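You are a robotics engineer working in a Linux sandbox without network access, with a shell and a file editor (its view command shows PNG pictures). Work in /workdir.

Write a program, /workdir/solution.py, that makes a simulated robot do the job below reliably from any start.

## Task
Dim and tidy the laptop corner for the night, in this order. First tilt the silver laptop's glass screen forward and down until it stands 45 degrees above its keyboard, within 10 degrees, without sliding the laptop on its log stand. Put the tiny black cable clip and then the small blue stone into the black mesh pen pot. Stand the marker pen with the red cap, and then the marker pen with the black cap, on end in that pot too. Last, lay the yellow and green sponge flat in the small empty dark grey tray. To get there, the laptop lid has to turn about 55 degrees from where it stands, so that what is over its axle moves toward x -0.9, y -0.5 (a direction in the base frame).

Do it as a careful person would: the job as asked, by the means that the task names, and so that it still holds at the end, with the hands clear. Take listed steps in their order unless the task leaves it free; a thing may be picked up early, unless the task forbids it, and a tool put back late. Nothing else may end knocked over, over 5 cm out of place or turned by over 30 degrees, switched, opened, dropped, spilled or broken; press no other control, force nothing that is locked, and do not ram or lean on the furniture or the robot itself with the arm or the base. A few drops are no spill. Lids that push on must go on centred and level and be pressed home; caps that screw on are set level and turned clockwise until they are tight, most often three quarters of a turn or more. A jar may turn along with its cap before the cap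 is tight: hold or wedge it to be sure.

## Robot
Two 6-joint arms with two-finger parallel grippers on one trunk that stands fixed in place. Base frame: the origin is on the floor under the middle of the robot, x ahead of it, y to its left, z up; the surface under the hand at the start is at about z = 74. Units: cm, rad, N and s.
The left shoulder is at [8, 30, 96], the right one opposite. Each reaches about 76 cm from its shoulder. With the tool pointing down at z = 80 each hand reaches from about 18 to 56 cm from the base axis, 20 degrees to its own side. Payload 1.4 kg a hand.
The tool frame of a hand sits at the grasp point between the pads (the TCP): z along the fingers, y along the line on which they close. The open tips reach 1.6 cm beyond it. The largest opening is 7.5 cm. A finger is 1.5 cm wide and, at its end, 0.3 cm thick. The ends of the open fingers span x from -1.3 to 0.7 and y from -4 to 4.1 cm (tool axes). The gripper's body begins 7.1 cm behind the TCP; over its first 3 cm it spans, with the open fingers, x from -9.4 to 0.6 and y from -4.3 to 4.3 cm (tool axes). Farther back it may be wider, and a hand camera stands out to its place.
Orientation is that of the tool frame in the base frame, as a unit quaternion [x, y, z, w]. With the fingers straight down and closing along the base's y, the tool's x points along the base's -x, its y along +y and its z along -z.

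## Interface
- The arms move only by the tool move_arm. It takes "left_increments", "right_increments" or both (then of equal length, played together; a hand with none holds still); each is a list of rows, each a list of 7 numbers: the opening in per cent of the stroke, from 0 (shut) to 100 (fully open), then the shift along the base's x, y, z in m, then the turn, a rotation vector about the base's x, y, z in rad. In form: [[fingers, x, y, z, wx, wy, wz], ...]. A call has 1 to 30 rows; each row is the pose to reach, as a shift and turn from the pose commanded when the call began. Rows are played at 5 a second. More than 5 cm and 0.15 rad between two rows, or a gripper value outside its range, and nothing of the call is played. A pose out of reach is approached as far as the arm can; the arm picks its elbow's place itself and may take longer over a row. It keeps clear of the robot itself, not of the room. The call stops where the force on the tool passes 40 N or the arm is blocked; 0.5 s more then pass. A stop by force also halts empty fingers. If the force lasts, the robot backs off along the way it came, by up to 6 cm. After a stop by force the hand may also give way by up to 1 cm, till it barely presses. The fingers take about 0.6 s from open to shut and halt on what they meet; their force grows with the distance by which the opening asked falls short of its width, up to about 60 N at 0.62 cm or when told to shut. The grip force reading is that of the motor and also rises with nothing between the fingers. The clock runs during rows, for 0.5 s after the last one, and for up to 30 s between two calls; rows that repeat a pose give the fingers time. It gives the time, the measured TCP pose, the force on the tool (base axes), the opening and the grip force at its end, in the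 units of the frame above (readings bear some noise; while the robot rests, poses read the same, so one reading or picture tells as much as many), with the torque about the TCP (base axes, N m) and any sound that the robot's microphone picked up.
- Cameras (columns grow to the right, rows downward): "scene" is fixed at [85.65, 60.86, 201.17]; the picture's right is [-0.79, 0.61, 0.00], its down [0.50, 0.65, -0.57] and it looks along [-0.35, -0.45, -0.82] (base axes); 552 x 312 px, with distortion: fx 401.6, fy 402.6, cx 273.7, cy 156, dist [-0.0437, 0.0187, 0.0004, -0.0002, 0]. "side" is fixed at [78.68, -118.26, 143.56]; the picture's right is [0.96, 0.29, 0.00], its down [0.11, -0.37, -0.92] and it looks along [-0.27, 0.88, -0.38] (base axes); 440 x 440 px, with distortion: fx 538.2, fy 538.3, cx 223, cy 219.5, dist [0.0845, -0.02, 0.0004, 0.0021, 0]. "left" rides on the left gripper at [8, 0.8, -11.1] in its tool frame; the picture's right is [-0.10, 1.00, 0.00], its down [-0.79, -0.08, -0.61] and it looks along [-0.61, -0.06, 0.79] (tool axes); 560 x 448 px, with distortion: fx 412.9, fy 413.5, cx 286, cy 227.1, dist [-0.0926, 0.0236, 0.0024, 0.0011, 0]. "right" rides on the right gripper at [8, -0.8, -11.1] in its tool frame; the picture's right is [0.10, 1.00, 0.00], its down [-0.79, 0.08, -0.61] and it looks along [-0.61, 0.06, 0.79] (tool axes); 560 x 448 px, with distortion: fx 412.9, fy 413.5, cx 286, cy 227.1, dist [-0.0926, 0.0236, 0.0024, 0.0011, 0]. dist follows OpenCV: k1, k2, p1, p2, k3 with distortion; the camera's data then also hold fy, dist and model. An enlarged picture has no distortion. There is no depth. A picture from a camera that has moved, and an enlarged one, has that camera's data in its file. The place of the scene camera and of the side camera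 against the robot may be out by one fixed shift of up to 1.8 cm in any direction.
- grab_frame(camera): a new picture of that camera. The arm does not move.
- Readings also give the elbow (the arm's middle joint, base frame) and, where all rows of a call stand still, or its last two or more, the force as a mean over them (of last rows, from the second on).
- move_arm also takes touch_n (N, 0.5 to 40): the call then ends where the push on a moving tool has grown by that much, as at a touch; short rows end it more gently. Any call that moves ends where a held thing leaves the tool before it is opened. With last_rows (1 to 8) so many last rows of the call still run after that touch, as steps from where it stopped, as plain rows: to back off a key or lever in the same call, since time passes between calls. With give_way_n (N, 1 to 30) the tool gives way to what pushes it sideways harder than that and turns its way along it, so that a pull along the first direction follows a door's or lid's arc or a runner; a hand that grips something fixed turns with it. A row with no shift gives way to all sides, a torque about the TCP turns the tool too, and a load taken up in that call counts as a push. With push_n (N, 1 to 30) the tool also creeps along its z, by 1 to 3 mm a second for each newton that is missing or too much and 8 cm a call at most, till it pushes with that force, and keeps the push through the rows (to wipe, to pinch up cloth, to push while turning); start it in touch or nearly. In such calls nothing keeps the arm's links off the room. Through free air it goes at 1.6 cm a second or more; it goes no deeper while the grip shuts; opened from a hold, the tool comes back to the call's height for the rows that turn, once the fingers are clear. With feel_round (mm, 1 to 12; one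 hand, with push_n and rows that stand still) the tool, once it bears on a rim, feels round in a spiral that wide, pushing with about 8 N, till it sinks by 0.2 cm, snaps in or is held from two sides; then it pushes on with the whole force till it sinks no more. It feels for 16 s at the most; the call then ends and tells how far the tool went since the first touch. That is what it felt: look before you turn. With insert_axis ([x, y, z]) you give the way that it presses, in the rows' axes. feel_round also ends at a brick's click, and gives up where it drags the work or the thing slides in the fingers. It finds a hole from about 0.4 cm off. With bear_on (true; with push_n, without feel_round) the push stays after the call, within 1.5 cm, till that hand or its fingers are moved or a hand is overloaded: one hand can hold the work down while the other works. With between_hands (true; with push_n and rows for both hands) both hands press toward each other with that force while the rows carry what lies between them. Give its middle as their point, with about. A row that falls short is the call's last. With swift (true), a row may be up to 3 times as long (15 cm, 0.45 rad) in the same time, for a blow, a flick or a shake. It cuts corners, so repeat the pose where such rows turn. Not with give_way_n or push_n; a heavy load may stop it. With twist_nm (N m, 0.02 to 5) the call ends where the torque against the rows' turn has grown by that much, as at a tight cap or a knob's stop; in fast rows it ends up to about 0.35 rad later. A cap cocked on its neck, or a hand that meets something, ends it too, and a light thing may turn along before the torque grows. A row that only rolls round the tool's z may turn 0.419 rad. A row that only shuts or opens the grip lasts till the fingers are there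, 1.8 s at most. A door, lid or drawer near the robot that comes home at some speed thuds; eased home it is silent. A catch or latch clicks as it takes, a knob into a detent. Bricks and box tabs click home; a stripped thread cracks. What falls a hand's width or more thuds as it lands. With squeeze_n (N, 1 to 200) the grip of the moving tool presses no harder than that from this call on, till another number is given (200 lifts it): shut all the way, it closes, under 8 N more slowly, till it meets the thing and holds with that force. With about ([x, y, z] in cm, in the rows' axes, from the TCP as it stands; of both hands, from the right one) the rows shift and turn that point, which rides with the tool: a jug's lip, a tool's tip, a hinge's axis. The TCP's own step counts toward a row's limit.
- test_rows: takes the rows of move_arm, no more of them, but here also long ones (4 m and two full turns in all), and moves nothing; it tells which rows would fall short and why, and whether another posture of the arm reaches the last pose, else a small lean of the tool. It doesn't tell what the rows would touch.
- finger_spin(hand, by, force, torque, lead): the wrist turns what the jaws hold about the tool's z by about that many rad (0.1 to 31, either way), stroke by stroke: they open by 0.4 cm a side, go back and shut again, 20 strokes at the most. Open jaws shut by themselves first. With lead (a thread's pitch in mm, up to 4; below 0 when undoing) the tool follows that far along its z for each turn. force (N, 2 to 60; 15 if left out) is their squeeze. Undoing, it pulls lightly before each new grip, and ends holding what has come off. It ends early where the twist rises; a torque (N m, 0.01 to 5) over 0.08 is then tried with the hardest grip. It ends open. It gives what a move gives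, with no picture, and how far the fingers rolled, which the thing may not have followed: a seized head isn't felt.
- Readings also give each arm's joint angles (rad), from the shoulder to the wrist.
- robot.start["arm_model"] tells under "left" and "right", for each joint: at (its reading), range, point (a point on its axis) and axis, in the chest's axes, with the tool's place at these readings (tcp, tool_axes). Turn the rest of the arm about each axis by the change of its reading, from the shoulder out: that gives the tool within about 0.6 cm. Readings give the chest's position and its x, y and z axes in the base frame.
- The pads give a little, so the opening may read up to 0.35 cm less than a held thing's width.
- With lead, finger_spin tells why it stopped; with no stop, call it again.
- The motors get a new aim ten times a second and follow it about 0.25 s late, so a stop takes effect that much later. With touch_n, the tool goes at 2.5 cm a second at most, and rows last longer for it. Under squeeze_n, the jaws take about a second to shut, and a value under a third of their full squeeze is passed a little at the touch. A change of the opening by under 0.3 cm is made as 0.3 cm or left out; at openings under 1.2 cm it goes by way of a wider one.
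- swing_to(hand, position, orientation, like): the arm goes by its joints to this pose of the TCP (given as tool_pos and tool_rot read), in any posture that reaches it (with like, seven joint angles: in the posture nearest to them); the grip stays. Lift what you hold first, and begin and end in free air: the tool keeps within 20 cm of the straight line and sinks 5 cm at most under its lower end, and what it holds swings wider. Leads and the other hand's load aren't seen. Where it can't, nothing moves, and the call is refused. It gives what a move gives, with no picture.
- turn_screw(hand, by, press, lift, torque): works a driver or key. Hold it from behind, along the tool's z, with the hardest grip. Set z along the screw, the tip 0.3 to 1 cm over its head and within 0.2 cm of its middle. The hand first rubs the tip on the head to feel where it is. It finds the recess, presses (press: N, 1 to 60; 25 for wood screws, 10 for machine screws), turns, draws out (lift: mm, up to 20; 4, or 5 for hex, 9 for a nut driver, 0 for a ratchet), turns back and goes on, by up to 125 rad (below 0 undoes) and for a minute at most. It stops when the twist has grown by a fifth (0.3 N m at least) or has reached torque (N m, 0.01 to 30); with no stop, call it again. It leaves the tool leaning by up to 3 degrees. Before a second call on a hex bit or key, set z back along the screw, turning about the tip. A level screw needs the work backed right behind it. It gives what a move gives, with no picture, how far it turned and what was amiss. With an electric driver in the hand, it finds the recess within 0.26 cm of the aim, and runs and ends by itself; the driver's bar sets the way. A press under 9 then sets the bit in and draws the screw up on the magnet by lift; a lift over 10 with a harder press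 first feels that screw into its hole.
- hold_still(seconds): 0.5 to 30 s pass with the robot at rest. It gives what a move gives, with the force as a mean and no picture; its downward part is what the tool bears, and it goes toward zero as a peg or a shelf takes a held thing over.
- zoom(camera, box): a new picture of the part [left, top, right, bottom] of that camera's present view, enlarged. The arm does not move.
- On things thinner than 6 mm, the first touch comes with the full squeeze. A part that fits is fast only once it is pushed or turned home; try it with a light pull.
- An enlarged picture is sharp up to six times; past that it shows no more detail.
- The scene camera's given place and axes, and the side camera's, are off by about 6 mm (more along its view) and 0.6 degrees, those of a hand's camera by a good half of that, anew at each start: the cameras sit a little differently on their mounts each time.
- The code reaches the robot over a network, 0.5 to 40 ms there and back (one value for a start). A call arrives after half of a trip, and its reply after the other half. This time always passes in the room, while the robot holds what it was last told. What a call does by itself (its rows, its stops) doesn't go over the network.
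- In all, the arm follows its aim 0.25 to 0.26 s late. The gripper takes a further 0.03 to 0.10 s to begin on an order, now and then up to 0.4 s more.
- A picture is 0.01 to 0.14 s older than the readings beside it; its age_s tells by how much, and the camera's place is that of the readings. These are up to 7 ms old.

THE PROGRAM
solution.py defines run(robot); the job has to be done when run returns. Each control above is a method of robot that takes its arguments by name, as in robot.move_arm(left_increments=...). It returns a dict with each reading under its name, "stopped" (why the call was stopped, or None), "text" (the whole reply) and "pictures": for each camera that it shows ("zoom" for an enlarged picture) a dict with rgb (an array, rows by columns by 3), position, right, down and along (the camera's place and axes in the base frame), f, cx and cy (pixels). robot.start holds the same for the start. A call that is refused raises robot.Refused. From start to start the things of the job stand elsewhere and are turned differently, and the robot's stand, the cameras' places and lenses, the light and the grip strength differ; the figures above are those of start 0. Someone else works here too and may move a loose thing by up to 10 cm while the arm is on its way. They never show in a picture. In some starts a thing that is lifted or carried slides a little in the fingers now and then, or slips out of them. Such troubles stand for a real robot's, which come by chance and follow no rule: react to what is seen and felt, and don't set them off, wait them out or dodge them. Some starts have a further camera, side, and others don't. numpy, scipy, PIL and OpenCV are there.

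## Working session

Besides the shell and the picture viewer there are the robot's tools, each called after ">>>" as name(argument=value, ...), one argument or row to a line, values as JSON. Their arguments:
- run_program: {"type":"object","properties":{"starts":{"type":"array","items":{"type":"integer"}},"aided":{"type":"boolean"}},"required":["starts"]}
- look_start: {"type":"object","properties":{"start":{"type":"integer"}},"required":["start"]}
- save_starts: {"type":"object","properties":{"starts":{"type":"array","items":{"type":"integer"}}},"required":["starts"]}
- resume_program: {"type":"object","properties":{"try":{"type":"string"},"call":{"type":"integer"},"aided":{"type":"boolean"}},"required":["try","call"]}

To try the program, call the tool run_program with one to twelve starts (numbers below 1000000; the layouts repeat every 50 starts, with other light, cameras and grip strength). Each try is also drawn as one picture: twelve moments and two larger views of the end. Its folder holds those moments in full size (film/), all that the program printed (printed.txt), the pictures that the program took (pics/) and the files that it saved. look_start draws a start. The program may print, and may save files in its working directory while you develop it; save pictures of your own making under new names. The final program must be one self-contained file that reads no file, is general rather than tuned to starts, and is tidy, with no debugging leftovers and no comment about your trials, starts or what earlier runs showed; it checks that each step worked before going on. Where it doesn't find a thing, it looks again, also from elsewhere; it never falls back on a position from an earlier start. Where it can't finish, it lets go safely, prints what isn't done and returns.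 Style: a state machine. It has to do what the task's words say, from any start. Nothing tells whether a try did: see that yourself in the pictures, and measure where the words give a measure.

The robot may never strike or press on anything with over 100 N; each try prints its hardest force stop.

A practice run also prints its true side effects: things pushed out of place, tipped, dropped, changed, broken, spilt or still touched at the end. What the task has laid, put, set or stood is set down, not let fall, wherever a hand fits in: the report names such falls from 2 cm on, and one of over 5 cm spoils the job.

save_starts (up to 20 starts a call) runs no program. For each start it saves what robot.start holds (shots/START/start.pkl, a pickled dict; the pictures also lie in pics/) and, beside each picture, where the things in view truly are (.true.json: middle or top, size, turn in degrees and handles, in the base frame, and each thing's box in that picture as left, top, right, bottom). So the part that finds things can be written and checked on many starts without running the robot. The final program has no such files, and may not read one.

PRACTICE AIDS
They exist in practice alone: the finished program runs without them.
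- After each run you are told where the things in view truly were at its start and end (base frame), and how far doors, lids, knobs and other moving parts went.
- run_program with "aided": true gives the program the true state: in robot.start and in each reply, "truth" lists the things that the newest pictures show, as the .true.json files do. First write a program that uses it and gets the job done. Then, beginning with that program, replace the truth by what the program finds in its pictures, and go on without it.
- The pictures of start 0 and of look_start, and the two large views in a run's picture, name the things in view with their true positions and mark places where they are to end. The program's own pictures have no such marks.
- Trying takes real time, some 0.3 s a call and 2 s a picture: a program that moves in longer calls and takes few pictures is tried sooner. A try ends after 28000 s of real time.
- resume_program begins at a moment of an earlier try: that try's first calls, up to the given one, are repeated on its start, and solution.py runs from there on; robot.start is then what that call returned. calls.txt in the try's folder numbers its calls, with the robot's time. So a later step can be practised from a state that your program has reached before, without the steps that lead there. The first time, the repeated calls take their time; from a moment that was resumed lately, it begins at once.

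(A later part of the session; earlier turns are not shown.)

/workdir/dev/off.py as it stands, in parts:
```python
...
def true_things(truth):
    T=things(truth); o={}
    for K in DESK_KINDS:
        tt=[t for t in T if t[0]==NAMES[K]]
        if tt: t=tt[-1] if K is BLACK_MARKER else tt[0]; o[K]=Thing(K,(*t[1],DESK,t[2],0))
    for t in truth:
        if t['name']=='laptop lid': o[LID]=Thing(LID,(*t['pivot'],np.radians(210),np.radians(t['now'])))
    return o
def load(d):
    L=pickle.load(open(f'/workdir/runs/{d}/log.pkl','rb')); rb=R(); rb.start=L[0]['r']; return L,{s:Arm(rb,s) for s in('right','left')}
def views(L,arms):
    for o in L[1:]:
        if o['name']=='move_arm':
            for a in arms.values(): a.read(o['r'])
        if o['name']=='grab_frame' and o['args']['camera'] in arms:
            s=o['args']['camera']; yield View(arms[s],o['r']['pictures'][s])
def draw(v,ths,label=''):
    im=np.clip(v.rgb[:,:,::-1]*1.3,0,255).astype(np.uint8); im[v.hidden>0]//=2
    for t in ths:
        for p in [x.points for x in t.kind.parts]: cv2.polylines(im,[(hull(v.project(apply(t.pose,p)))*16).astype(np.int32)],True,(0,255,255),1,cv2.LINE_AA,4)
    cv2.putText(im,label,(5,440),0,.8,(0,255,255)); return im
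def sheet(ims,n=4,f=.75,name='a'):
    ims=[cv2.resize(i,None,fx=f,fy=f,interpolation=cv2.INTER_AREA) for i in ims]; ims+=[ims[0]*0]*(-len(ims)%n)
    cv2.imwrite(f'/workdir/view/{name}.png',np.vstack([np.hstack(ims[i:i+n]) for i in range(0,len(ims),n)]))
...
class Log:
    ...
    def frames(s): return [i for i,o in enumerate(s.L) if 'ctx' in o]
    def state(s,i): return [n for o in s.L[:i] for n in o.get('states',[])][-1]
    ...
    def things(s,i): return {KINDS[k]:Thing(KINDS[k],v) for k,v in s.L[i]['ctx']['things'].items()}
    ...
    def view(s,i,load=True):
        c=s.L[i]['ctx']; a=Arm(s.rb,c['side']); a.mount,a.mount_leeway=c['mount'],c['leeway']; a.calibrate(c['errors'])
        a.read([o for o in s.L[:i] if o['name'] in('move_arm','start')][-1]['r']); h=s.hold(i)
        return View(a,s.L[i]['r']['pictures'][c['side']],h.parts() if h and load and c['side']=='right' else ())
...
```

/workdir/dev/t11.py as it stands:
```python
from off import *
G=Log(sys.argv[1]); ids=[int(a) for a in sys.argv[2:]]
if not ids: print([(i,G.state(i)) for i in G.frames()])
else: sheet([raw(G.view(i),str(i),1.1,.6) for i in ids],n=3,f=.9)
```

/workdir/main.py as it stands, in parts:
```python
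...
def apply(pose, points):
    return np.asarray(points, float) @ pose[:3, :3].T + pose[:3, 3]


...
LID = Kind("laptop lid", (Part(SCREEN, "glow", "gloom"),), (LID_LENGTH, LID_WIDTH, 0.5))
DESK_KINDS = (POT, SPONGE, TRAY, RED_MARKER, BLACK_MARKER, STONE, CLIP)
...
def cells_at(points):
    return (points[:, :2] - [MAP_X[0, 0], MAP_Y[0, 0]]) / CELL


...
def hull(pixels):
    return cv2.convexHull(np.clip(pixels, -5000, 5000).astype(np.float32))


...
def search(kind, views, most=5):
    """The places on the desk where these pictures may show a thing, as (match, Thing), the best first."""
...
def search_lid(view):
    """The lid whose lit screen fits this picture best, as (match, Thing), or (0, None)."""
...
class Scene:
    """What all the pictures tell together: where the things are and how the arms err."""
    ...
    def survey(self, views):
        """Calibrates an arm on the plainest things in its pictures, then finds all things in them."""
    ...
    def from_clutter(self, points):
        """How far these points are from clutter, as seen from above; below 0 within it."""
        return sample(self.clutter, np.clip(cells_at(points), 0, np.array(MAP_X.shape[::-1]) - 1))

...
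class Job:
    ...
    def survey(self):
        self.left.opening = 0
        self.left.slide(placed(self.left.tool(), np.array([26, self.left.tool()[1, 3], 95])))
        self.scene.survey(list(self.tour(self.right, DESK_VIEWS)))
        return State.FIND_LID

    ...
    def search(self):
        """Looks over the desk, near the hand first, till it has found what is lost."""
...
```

>>> run_program(
  starts=[4,12],
  aided=true,
)

```text
start 4: the program ran to its end; ended at 254 s after 106 calls; force stops 0; side effects: none; picture: runs/016_start4/film.png
truly, at the start (base frame, cm): laptop lid middle [59.0, 27.9, 95.8], turned to 100.1 degrees (shut 0.0, open 125.0); cable clip middle [34.2, -19.5, 75.1], turned -96.0 degrees; pen pot middle [55.4, -9.0, 78.9], turned 78.0 degrees; blue stone middle [42.9, -8.3, 75.2], turned 22.0 degrees; marker pen middle [35.6, -30.4, 74.9], turned 143.0 degrees; pen pot top [55.4, -9.0, 74.4], turned 78.0 degrees; marker pen middle [47.6, -15.3, 74.9], turned 88.0 degrees; sponge middle [31.6, -10.1, 75.6]; parts tray top [56.0, -22.0, 74.3], turned -90.0 degrees; laptop function key middle [40.8, 30.1, 84.2], slid to -0.0 (shut 0.0, open 0.2); laptop control key middle [39.7, 32.0, 84.2], slid to -0.0 (shut 0.0, open 0.2); laptop alt key middle [41.9, 28.2, 84.2], slid to -0.0 (shut 0.0, open 0.2); laptop shift key middle [42.1, 32.1, 84.2], slid to -0.0 (shut 0.0, open 0.2); laptop z key middle [43.8, 29.3, 84.2], slid to -0.0 (shut 0.0, open 0.2); laptop a key middle [44.6, 32.3, 84.2], slid to -0.0 (shut 0.0, open 0.2); laptop caps key middle [43.5, 34.2, 84.2], slid to -0.0 (shut 0.0, open 0.2)
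truly, at the end (base frame, cm): laptop lid middle [50.3, 22.9, 92.6], turned to 44.3 degrees (shut 0.0, open 125.0); cable clip middle [52.8, -10.5, 75.5], turned -170.0 degrees; pen pot middle [53.4, -8.7, 78.9], turned 77.0 degrees; blue stone middle [42.9, -8.3, 75.2], turned 22.0 degrees; marker pen middle [35.6, -30.4, 74.9], turned 143.0 degrees; pen pot top [53.4, -8.7, 74.4], turned 77.0 degrees; marker pen middle [52.8, -8.8, 80.5], turned 16.0 degrees; sponge middle [31.6, -10.1, 75.6]; parts tray top [56.0, -22.0, 74.3], turned -90.0 degrees; laptop control key middle [39.7, 32.0, 84.2], slid to -0.0 (shut 0.0, open 0.2); laptop shift key middle [42.1, 32.1, 84.2], slid to -0.0 (shut 0.0, open 0.2); laptop function key middle [40.8, 30.1, 84.2], slid to -0.0 (shut 0.0, open 0.2); laptop tab key middle [45.3, 35.2, 84.2], slid to -0.0 (shut 0.0, open 0.2); laptop a key middle [44.6, 32.3, 84.2], slid to -0.0 (shut 0.0, open 0.2); laptop escape key middle [47.2, 36.3, 84.2], slid to -0.0 (shut 0.0, open 0.2); laptop alt key middle [41.9, 28.2, 84.2], slid to -0.0 (shut 0.0, open 0.2)
truly, parts that move: laptop lid turns from 0 (shut) to 125 (open) degrees: 100.1 at the start, 44.3 to 100.1 on the way, 44.3 at the end; laptop function key slides from 0 (shut) to 2 (open) mm: -0 at the start, -0 to -0 on the way, -0 at the end; laptop control key slides from 0 (shut) to 2 (open) mm: -0 at the start, -0 to -0 on the way, -0 at the end; laptop alt key slides from 0 (shut) to 2 (open) mm: -0 at the start, -0 to -0 on the way, -0 at the end; laptop shift key slides from 0 (shut) to 2 (open) mm: -0 at the start, -0 to -0 on the way, -0 at the end; laptop z key slides from 0 (shut) to 2 (open) mm: -0 at the start, -0 to -0 on the way, -0 at the end; laptop a key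 slides from 0 (shut) to 2 (open) mm: -0 at the start, -0 to -0 on the way, -0 at the end; laptop caps key slides from 0 (shut) to 2 (open) mm: -0 at the start, -0 to -0 on the way, -0 at the end
[0 t0] survey [17 t25] find_lid [26 t52] tilt_lid [33 t52] check_lid The screen stands at 44 degrees.
Done: tilt the laptop's screen to 45 degrees.
[35 t90] approach [35 t90] search [39 t97] approach [43 t110] grasp [48 t122] aim Setback in AIM: the pen pot is not where it was
[52 t131] recover [53 t134] search [57 t141] aim [59 t148] put_in [67 t165] check_pot lying {'cable clip': array([-1.8, -0.2])}
Setback in CHECK_POT: the cable clip lies beside the pot
[71 t172] recover [71 t172] approach Setback in APPROACH: the cable clip is not where it was
[73 t180] recover [73 t180] search [77 t191] approach [81 t201] grasp [86 t212] aim [88 t220] put_in [100 t241] check_pot lying {'cable clip': array([-1.4, -1.8])}
Setback in CHECK_POT: the cable clip lies beside the pot
[104 t247] recover [104 t247] approach Setback in APPROACH: there is no way to take the cable clip
[104 t247] recover [104 t247] approach Setback in APPROACH: there is no way to take the cable clip
[104 t247] recover [104 t247] approach Setback in APPROACH: there is no way to take the cable clip
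[104 t247] recover [104 t247] approach Setback in APPROACH: there is no way to take the cable clip
[104 t247] recover [104 t247] approach Setback in APPROACH: there is no way to take the cable clip
[104 t247] finish Not done: put the cable clip into the pot.
Not done: put the blue stone into the pot.
Not done: stand the marker with the red cap in the pot.
Not done: stand the marker with the black cap in the pot.
Not done: lay the sponge in the tray.
cpu 57 calls 107

start 12: the program ran to its end; ended at 885 s after 311 calls; force stops 0; side effects: none; picture: runs/016_start12/film.png
truly, at the start (base frame, cm): laptop lid middle [64.0, 27.9, 95.8], turned to 100.1 degrees (shut 0.0, open 125.0); cable clip middle [42.0, -32.0, 75.1], turned -32.0 degrees; pen pot middle [62.0, -7.0, 78.9], turned -90.0 degrees; blue stone middle [45.4, -15.0, 75.2], turned 16.0 degrees; marker pen middle [48.0, -32.4, 74.9], turned 101.0 degrees; pen pot top [62.0, -7.0, 74.4], turned -90.0 degrees; marker pen middle [59.0, -15.7, 74.9], turned -176.0 degrees; sponge middle [36.7, -23.3, 75.6]; parts tray top [59.8, -26.4, 74.3], turned 88.0 degrees; laptop control key middle [44.7, 32.0, 84.2], slid to -0.0 (shut 0.0, open 0.2); laptop function key middle [45.8, 30.1, 84.2], slid to -0.0 (shut 0.0, open 0.2); laptop alt key middle [46.9, 28.2, 84.2], slid to -0.0 (shut 0.0, open 0.2); laptop shift key middle [47.1, 32.1, 84.2], slid to -0.0 (shut 0.0, open 0.2); laptop z key middle [48.8, 29.3, 84.2], slid to -0.0 (shut 0.0, open 0.2); laptop caps key middle [48.5, 34.2, 84.2], slid to -0.0 (shut 0.0, open 0.2); laptop a key middle [49.6, 32.3, 84.2], slid to -0.0 (shut 0.0, open 0.2)
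truly, at the end (base frame, cm): laptop lid middle [55.1, 22.8, 92.4], turned to 42.9 degrees (shut 0.0, open 125.0); cable clip middle [42.0, -32.0, 75.1], turned -32.0 degrees; pen pot middle [62.0, -7.0, 78.9], turned -90.0 degrees; blue stone middle [45.4, -15.0, 75.2], turned 16.0 degrees; marker pen middle [48.0, -32.4, 74.9], turned 101.0 degrees; pen pot top [62.0, -7.0, 74.4], turned -90.0 degrees; marker pen middle [59.0, -15.7, 74.9], turned -176.0 degrees; sponge middle [36.7, -23.3, 75.6]; parts tray top [59.8, -26.4, 74.3], turned 88.0 degrees; laptop shift key middle [47.1, 32.1, 84.2], slid to -0.0 (shut 0.0, open 0.2); computer mouse middle [46.5, -53.1, 76.1], turned -92.0 degrees; computer mouse scroll wheel middle [49.2, -52.9, 76.7], turned to -0.0 degrees (shut 0.0, open 360.0); charging pad middle [56.2, -45.0, 74.5], turned -90.0 degrees; parts tray middle [59.8, -26.4, 74.8], turned 88.0 degrees; laptop space key middle [50.7, 21.6, 84.2], slid to -0.0 (shut 0.0, open 0.2); laptop middle [52.9, 19.5, 83.5], turned -60.0 degrees
truly, parts that move: laptop lid turns from 0 (shut) to 125 (open) degrees: 100.1 at the start, 42.9 to 100.4 on the way, 42.9 at the end; laptop control key slides from 0 (shut) to 2 (open) mm: -0 at the start, -0 to -0 on the way, -0 at the end; laptop function key slides from 0 (shut) to 2 (open) mm: -0 at the start, -0 to -0 on the way, -0 at the end; laptop alt key slides from 0 (shut) to 2 (open) mm: -0 at the start, -0 to -0 on the way, -0 at the end; laptop shift key slides from 0 (shut) to 2 (open) mm: -0 at the start, -0 to -0 on the way, -0 at the end; laptop z key slides from 0 (shut) to 2 (open) mm: -0 at the start, -0 to -0 on the way, -0 at the end; laptop caps key slides from 0 (shut) to 2 (open) mm: -0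 at the start, -0 to -0 on the way, -0 at the end; laptop a key slides from 0 (shut) to 2 (open) mm: -0 at the start, -0 to -0 on the way, -0 at the end
[0 t0] survey [17 t24] find_lid Setback in FIND_LID: the left camera does not show the laptop's screen
[28 t52] recover [29 t52] check_lid The screen stands at 100 degrees.
[31 t72] tilt_lid [39 t72] check_lid The screen stands at 101 degrees.
[41 t100] tilt_lid [48 t100] check_lid The screen stands at 101 degrees.
[50 t126] tilt_lid [57 t126] check_lid The screen stands at 101 degrees.
[59 t153] tilt_lid [67 t153] check_lid The screen stands at 100 degrees.
[69 t181] tilt_lid [75 t181] check_lid The screen stands at 100 degrees.
[77 t207] tilt_lid [85 t207] check_lid The screen stands at 101 degrees.
[87 t235] tilt_lid [95 t235] check_lid The screen stands at 100 degrees.
[97 t264] tilt_lid [104 t264] check_lid The screen stands at 100 degrees.
[106 t290] tilt_lid [114 t290] check_lid The screen stands at 99 degrees.
[116 t318] tilt_lid [123 t318] check_lid The screen stands at 99 degrees.
[125 t345] tilt_lid [132 t345] check_lid The screen stands at 99 degrees.
[134 t371] tilt_lid [142 t371] check_lid The screen stands at 99 degrees.
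[144 t399] tilt_lid [151 t399] check_lid The screen stands at 99 degrees.
[153 t425] tilt_lid [160 t425] check_lid The screen stands at 99 degrees.
[162 t452] tilt_lid [170 t452] check_lid The screen stands at 99 degrees.
[172 t480] tilt_lid [180 t480] check_lid The screen stands at 99 degrees.
[182 t508] tilt_lid [189 t508] check_lid The screen stands at 99 degrees.
[191 t535] tilt_lid [198 t535] check_lid The screen stands at 97 degrees.
[200 t562] tilt_lid [207 t562] check_lid The screen stands at 97 degrees.
[209 t588] tilt_lid [216 t588] check_lid The screen stands at 97 degrees.
[218 t613] tilt_lid [225 t613] check_lid The screen stands at 97 degrees.
[227 t638] tilt_lid [235 t638] check_lid The screen stands at 43 degrees.
Done: tilt the laptop's screen to 45 degrees.
[237 t665] approach [237 t665] search Setback in SEARCH: not to be found: tray, cable clip, pen pot
[261 t733] recover [261 t733] search Setback in SEARCH: not to be found: tray, cable clip, pen pot
[285 t804] recover [285 t804] search Setback in SEARCH: not to be found: tray, cable clip, pen pot
[309 t875] finish Not done: put the cable clip into the pot.
Not done: put the blue stone into the pot.
Not done: stand the marker with the red cap in the pot.
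Not done: stand the marker with the black cap in the pot.
Not done: lay the sponge in the tray.
cpu 156 calls 312
```

```bash
cd /workdir/dev; cat > t27.py <<'EOF'
from off import *
def surveyed(d):
    L,arms=load(d); T=true_things(L[0]['r']['truth']); S=Scene(list(arms.values())); g=views(L,arms); V=[next(g) for _ in range(8)]; S.survey(V); return S,T,V,g
def cmap(S):
    im=np.dstack([S.bare*120+(S.clutter>0)*120]*3).astype(np.uint8)
    for K,t in S.things.items():
        if K is not LID: cv2.polylines(im,[hull(cells_at(apply(t.pose,K.points))).astype(np.int32)],True,(0,0,255))
    return cv2.resize(im[::-1],(560,448),interpolation=0)
if __name__=='__main__':
    S,T,V,g=surveyed(sys.argv[1])
    for K in DESK_KINDS: print(K.name,K in S.things and S.things[K].state[:4]-T[K].state[:4] if K in T else None,[(round(float(q),2),t.state[:2],round(float(S.from_clutter(t.state[None,:3])[0]),1)) for q,t in search(K,V,3)])
    print(V[0].arm.errors,V[0].arm.mount_leeway,[v.desk_colour for v in V])
    sheet([draw(v,S.things.values()) for v in V]+[cmap(S)],3,.9)
EOF
python3 t27.py 016_start12
```

```text
pen pot False [(0.69, array([62.52, -7.8 ]), -37.9), (0.5, array([42.9 ,  9.14]), -19.2), (0.36, array([ 60.1 , -27.74]), -35.6)]
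sponge False [(0.51, array([ 37.69, -24.38]), -14.2), (0.0, array([14.7, -7.5]), 8.0)]
tray False [(0.29, array([ 44.95, -56.53]), -21.2), (0.25, array([ 70.34, -52.96]), -45.4), (0.18, array([ 56.61, -48.05]), -32.3)]
marker with the red cap False [(0.5, array([ 48.47, -34.32]), -23.4), (0.3, array([ 47.49, -25.73]), -23.6), (0.19, array([ 50.21, -33.64]), -25.3)]
marker with the black cap False [(0.19, array([16.96,  4.5 ]), 5.9), (0.17, array([ 47.36, -61.93]), -23.4), (0.01, array([ 52.58, -64.65]), -28.4)]
blue stone False [(0.32, array([64.19,  8.85]), -39.5), (0.17, array([53.58,  6.95]), -29.4), (0.06, array([ 48.32, -56.46]), -24.4)]
cable clip False [(0.61, array([53.11, 13.64]), -28.7), (0.43, array([45.42, 13.93]), -21.5), (0.42, array([ 42.66, -33.61]), -18.1)]
[0. 0. 0. 0. 0. 0. 0. 0. 0. 0. 0. 0. 0. 0. 0. 0. 0. 0. 0. 0. 0.] 0.1 [array([130., 130., 122.]), array([114., 113., 103.]), array([129., 129., 120.]), array([120., 121., 114.]), array([136., 136., 126.]), array([112., 111., 102.]), array([120., 120., 112.]), array([143., 144., 136.])]
```

View /workdir/view/a.png

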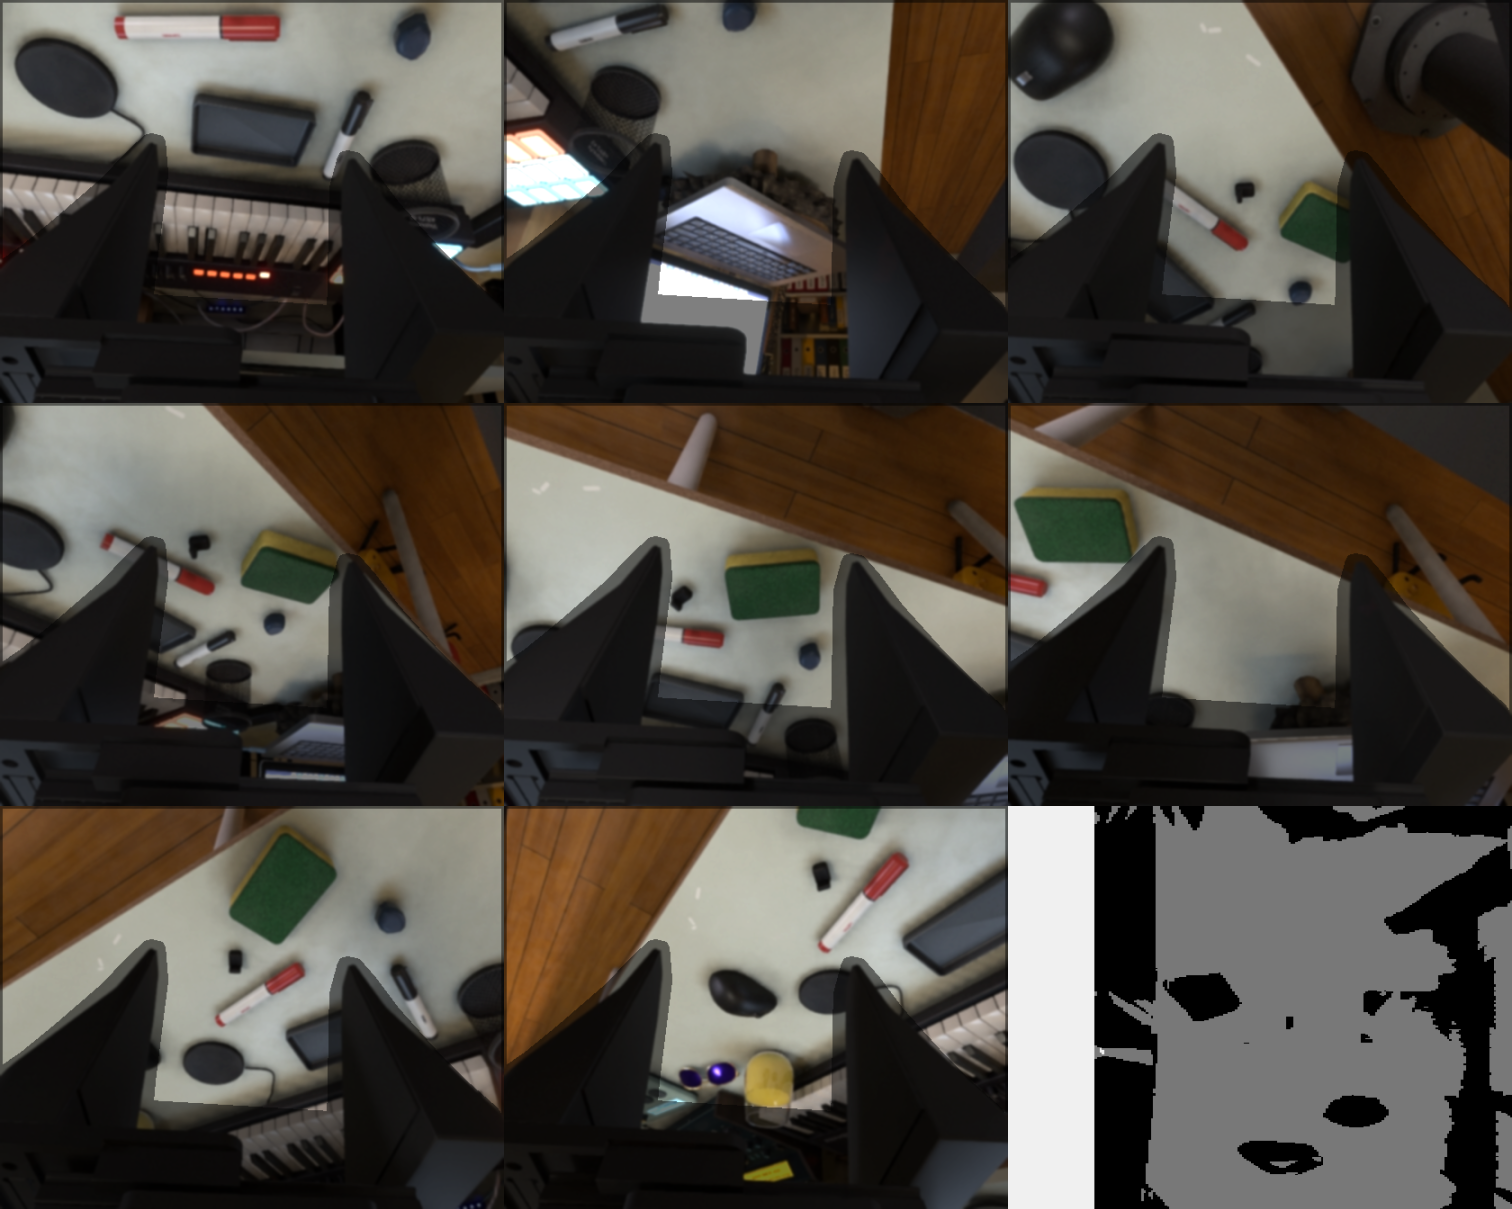

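```bash
cd /workdir/dev; python3 t11.py 016_start12 | cut -c1-400; cat > t28.py <<'EOF'
from off import *
G=Log(sys.argv[1]); ims=[]
for i in G.frames():
    if G.state(i)=='find_lid' and i<40:
        v=G.view(i); q,l=search_lid(v); print(i,v.arm.side,round(q,2),l and l.state); ims.append(draw(v,[l] if l else [],f'{i} {q:.2f}'))
sheet(ims,3,.9)
EOF
python3 t28.py 016_start12
```

```text
[(3, 'survey'), (5, 'survey'), (7, 'survey'), (9, 'survey'), (11, 'survey'), (13, 'survey'), (15, 'survey'), (17, 'survey'), (20, 'find_lid'), (22, 'find_lid'), (24, 'find_lid'), (26, 'find_lid'), (28, 'find_lid'), (31, 'check_lid'), (41, 'check_lid'), (50, 'check_lid'), (59, 'check_lid'), (69, 'check_lid'), (77, 'check_lid'), (87, 'check_lid'), (97, 'check_lid'), (106, 'check_lid'), (116, 'check_
20 right 0.86 [60.9  23.47 85.92  3.58  1.81]
22 right 0.75 [61.54 24.13 85.63  3.58  1.83]
24 left 0.0 None
26 left 0.0 None
28 left 0.0 None
```

View /workdir/view/a.png

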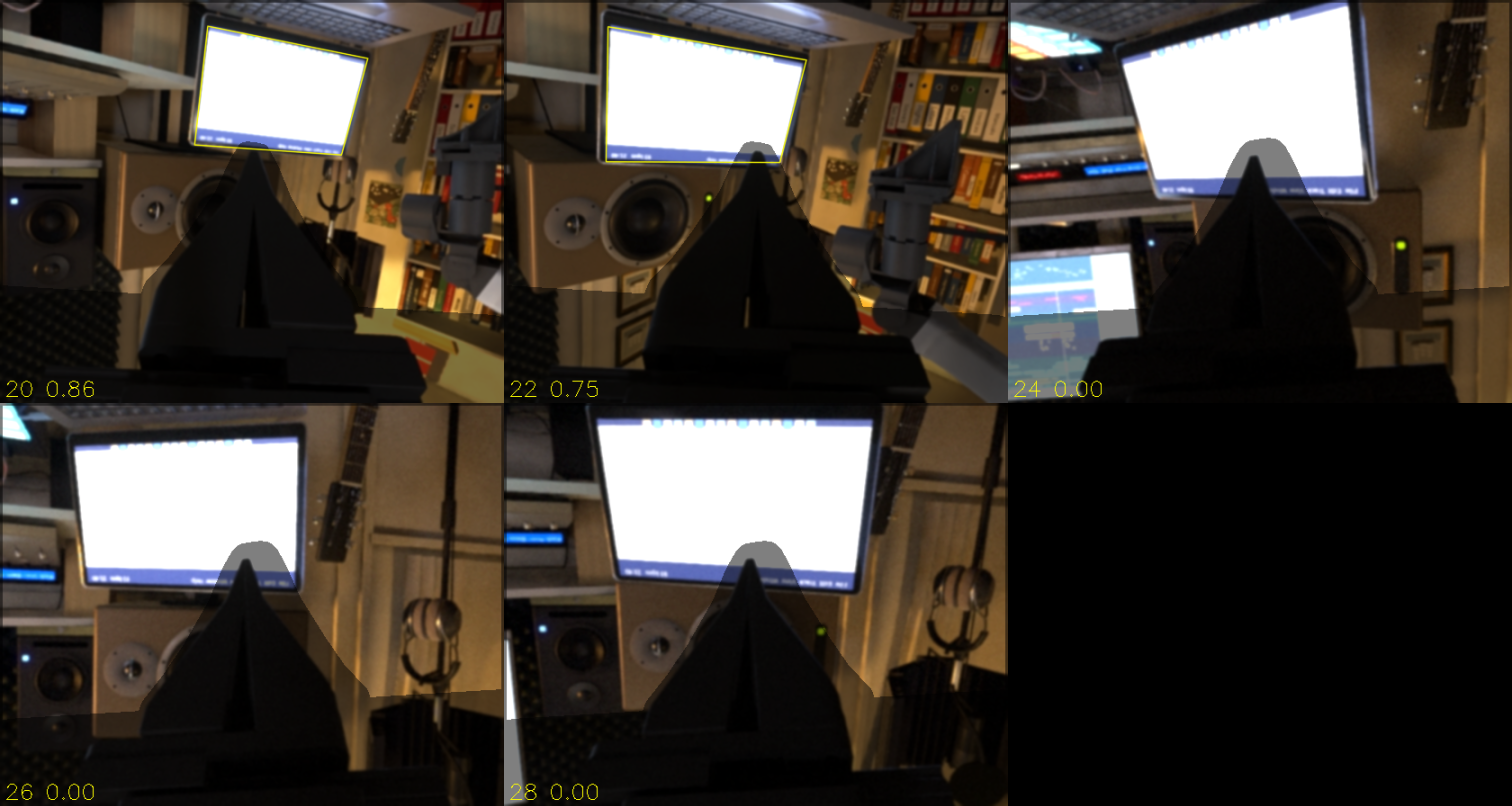

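```bash
cd /workdir; ls; wc -l src/*.py; cat build.sh
```

```text
__pycache__
build.sh
dev
main.py
pics
runs
shots
solution.py
src
start0
view
  116 src/p1_geometry.py
  226 src/p2_arm.py
  556 src/p3_vision.py
  160 src/p4_scene.py
  390 src/p5_plans.py
  434 src/p6_job.py
 1882 total
#!/bin/sh
# ./build.sh [final | RUN CALL]
cd /workdir; cat src/p*.py > main.py; python3 -c "import ast;ast.parse(open('main.py').read())"
if [ "$1" = final ]; then cp main.py solution.py; else cp dev/wrap.py solution.py; fi
if [ -n "$2" ]; then sed -i "s/^RESUME=None/RESUME=('$1',$2)/" solution.py; fi
```

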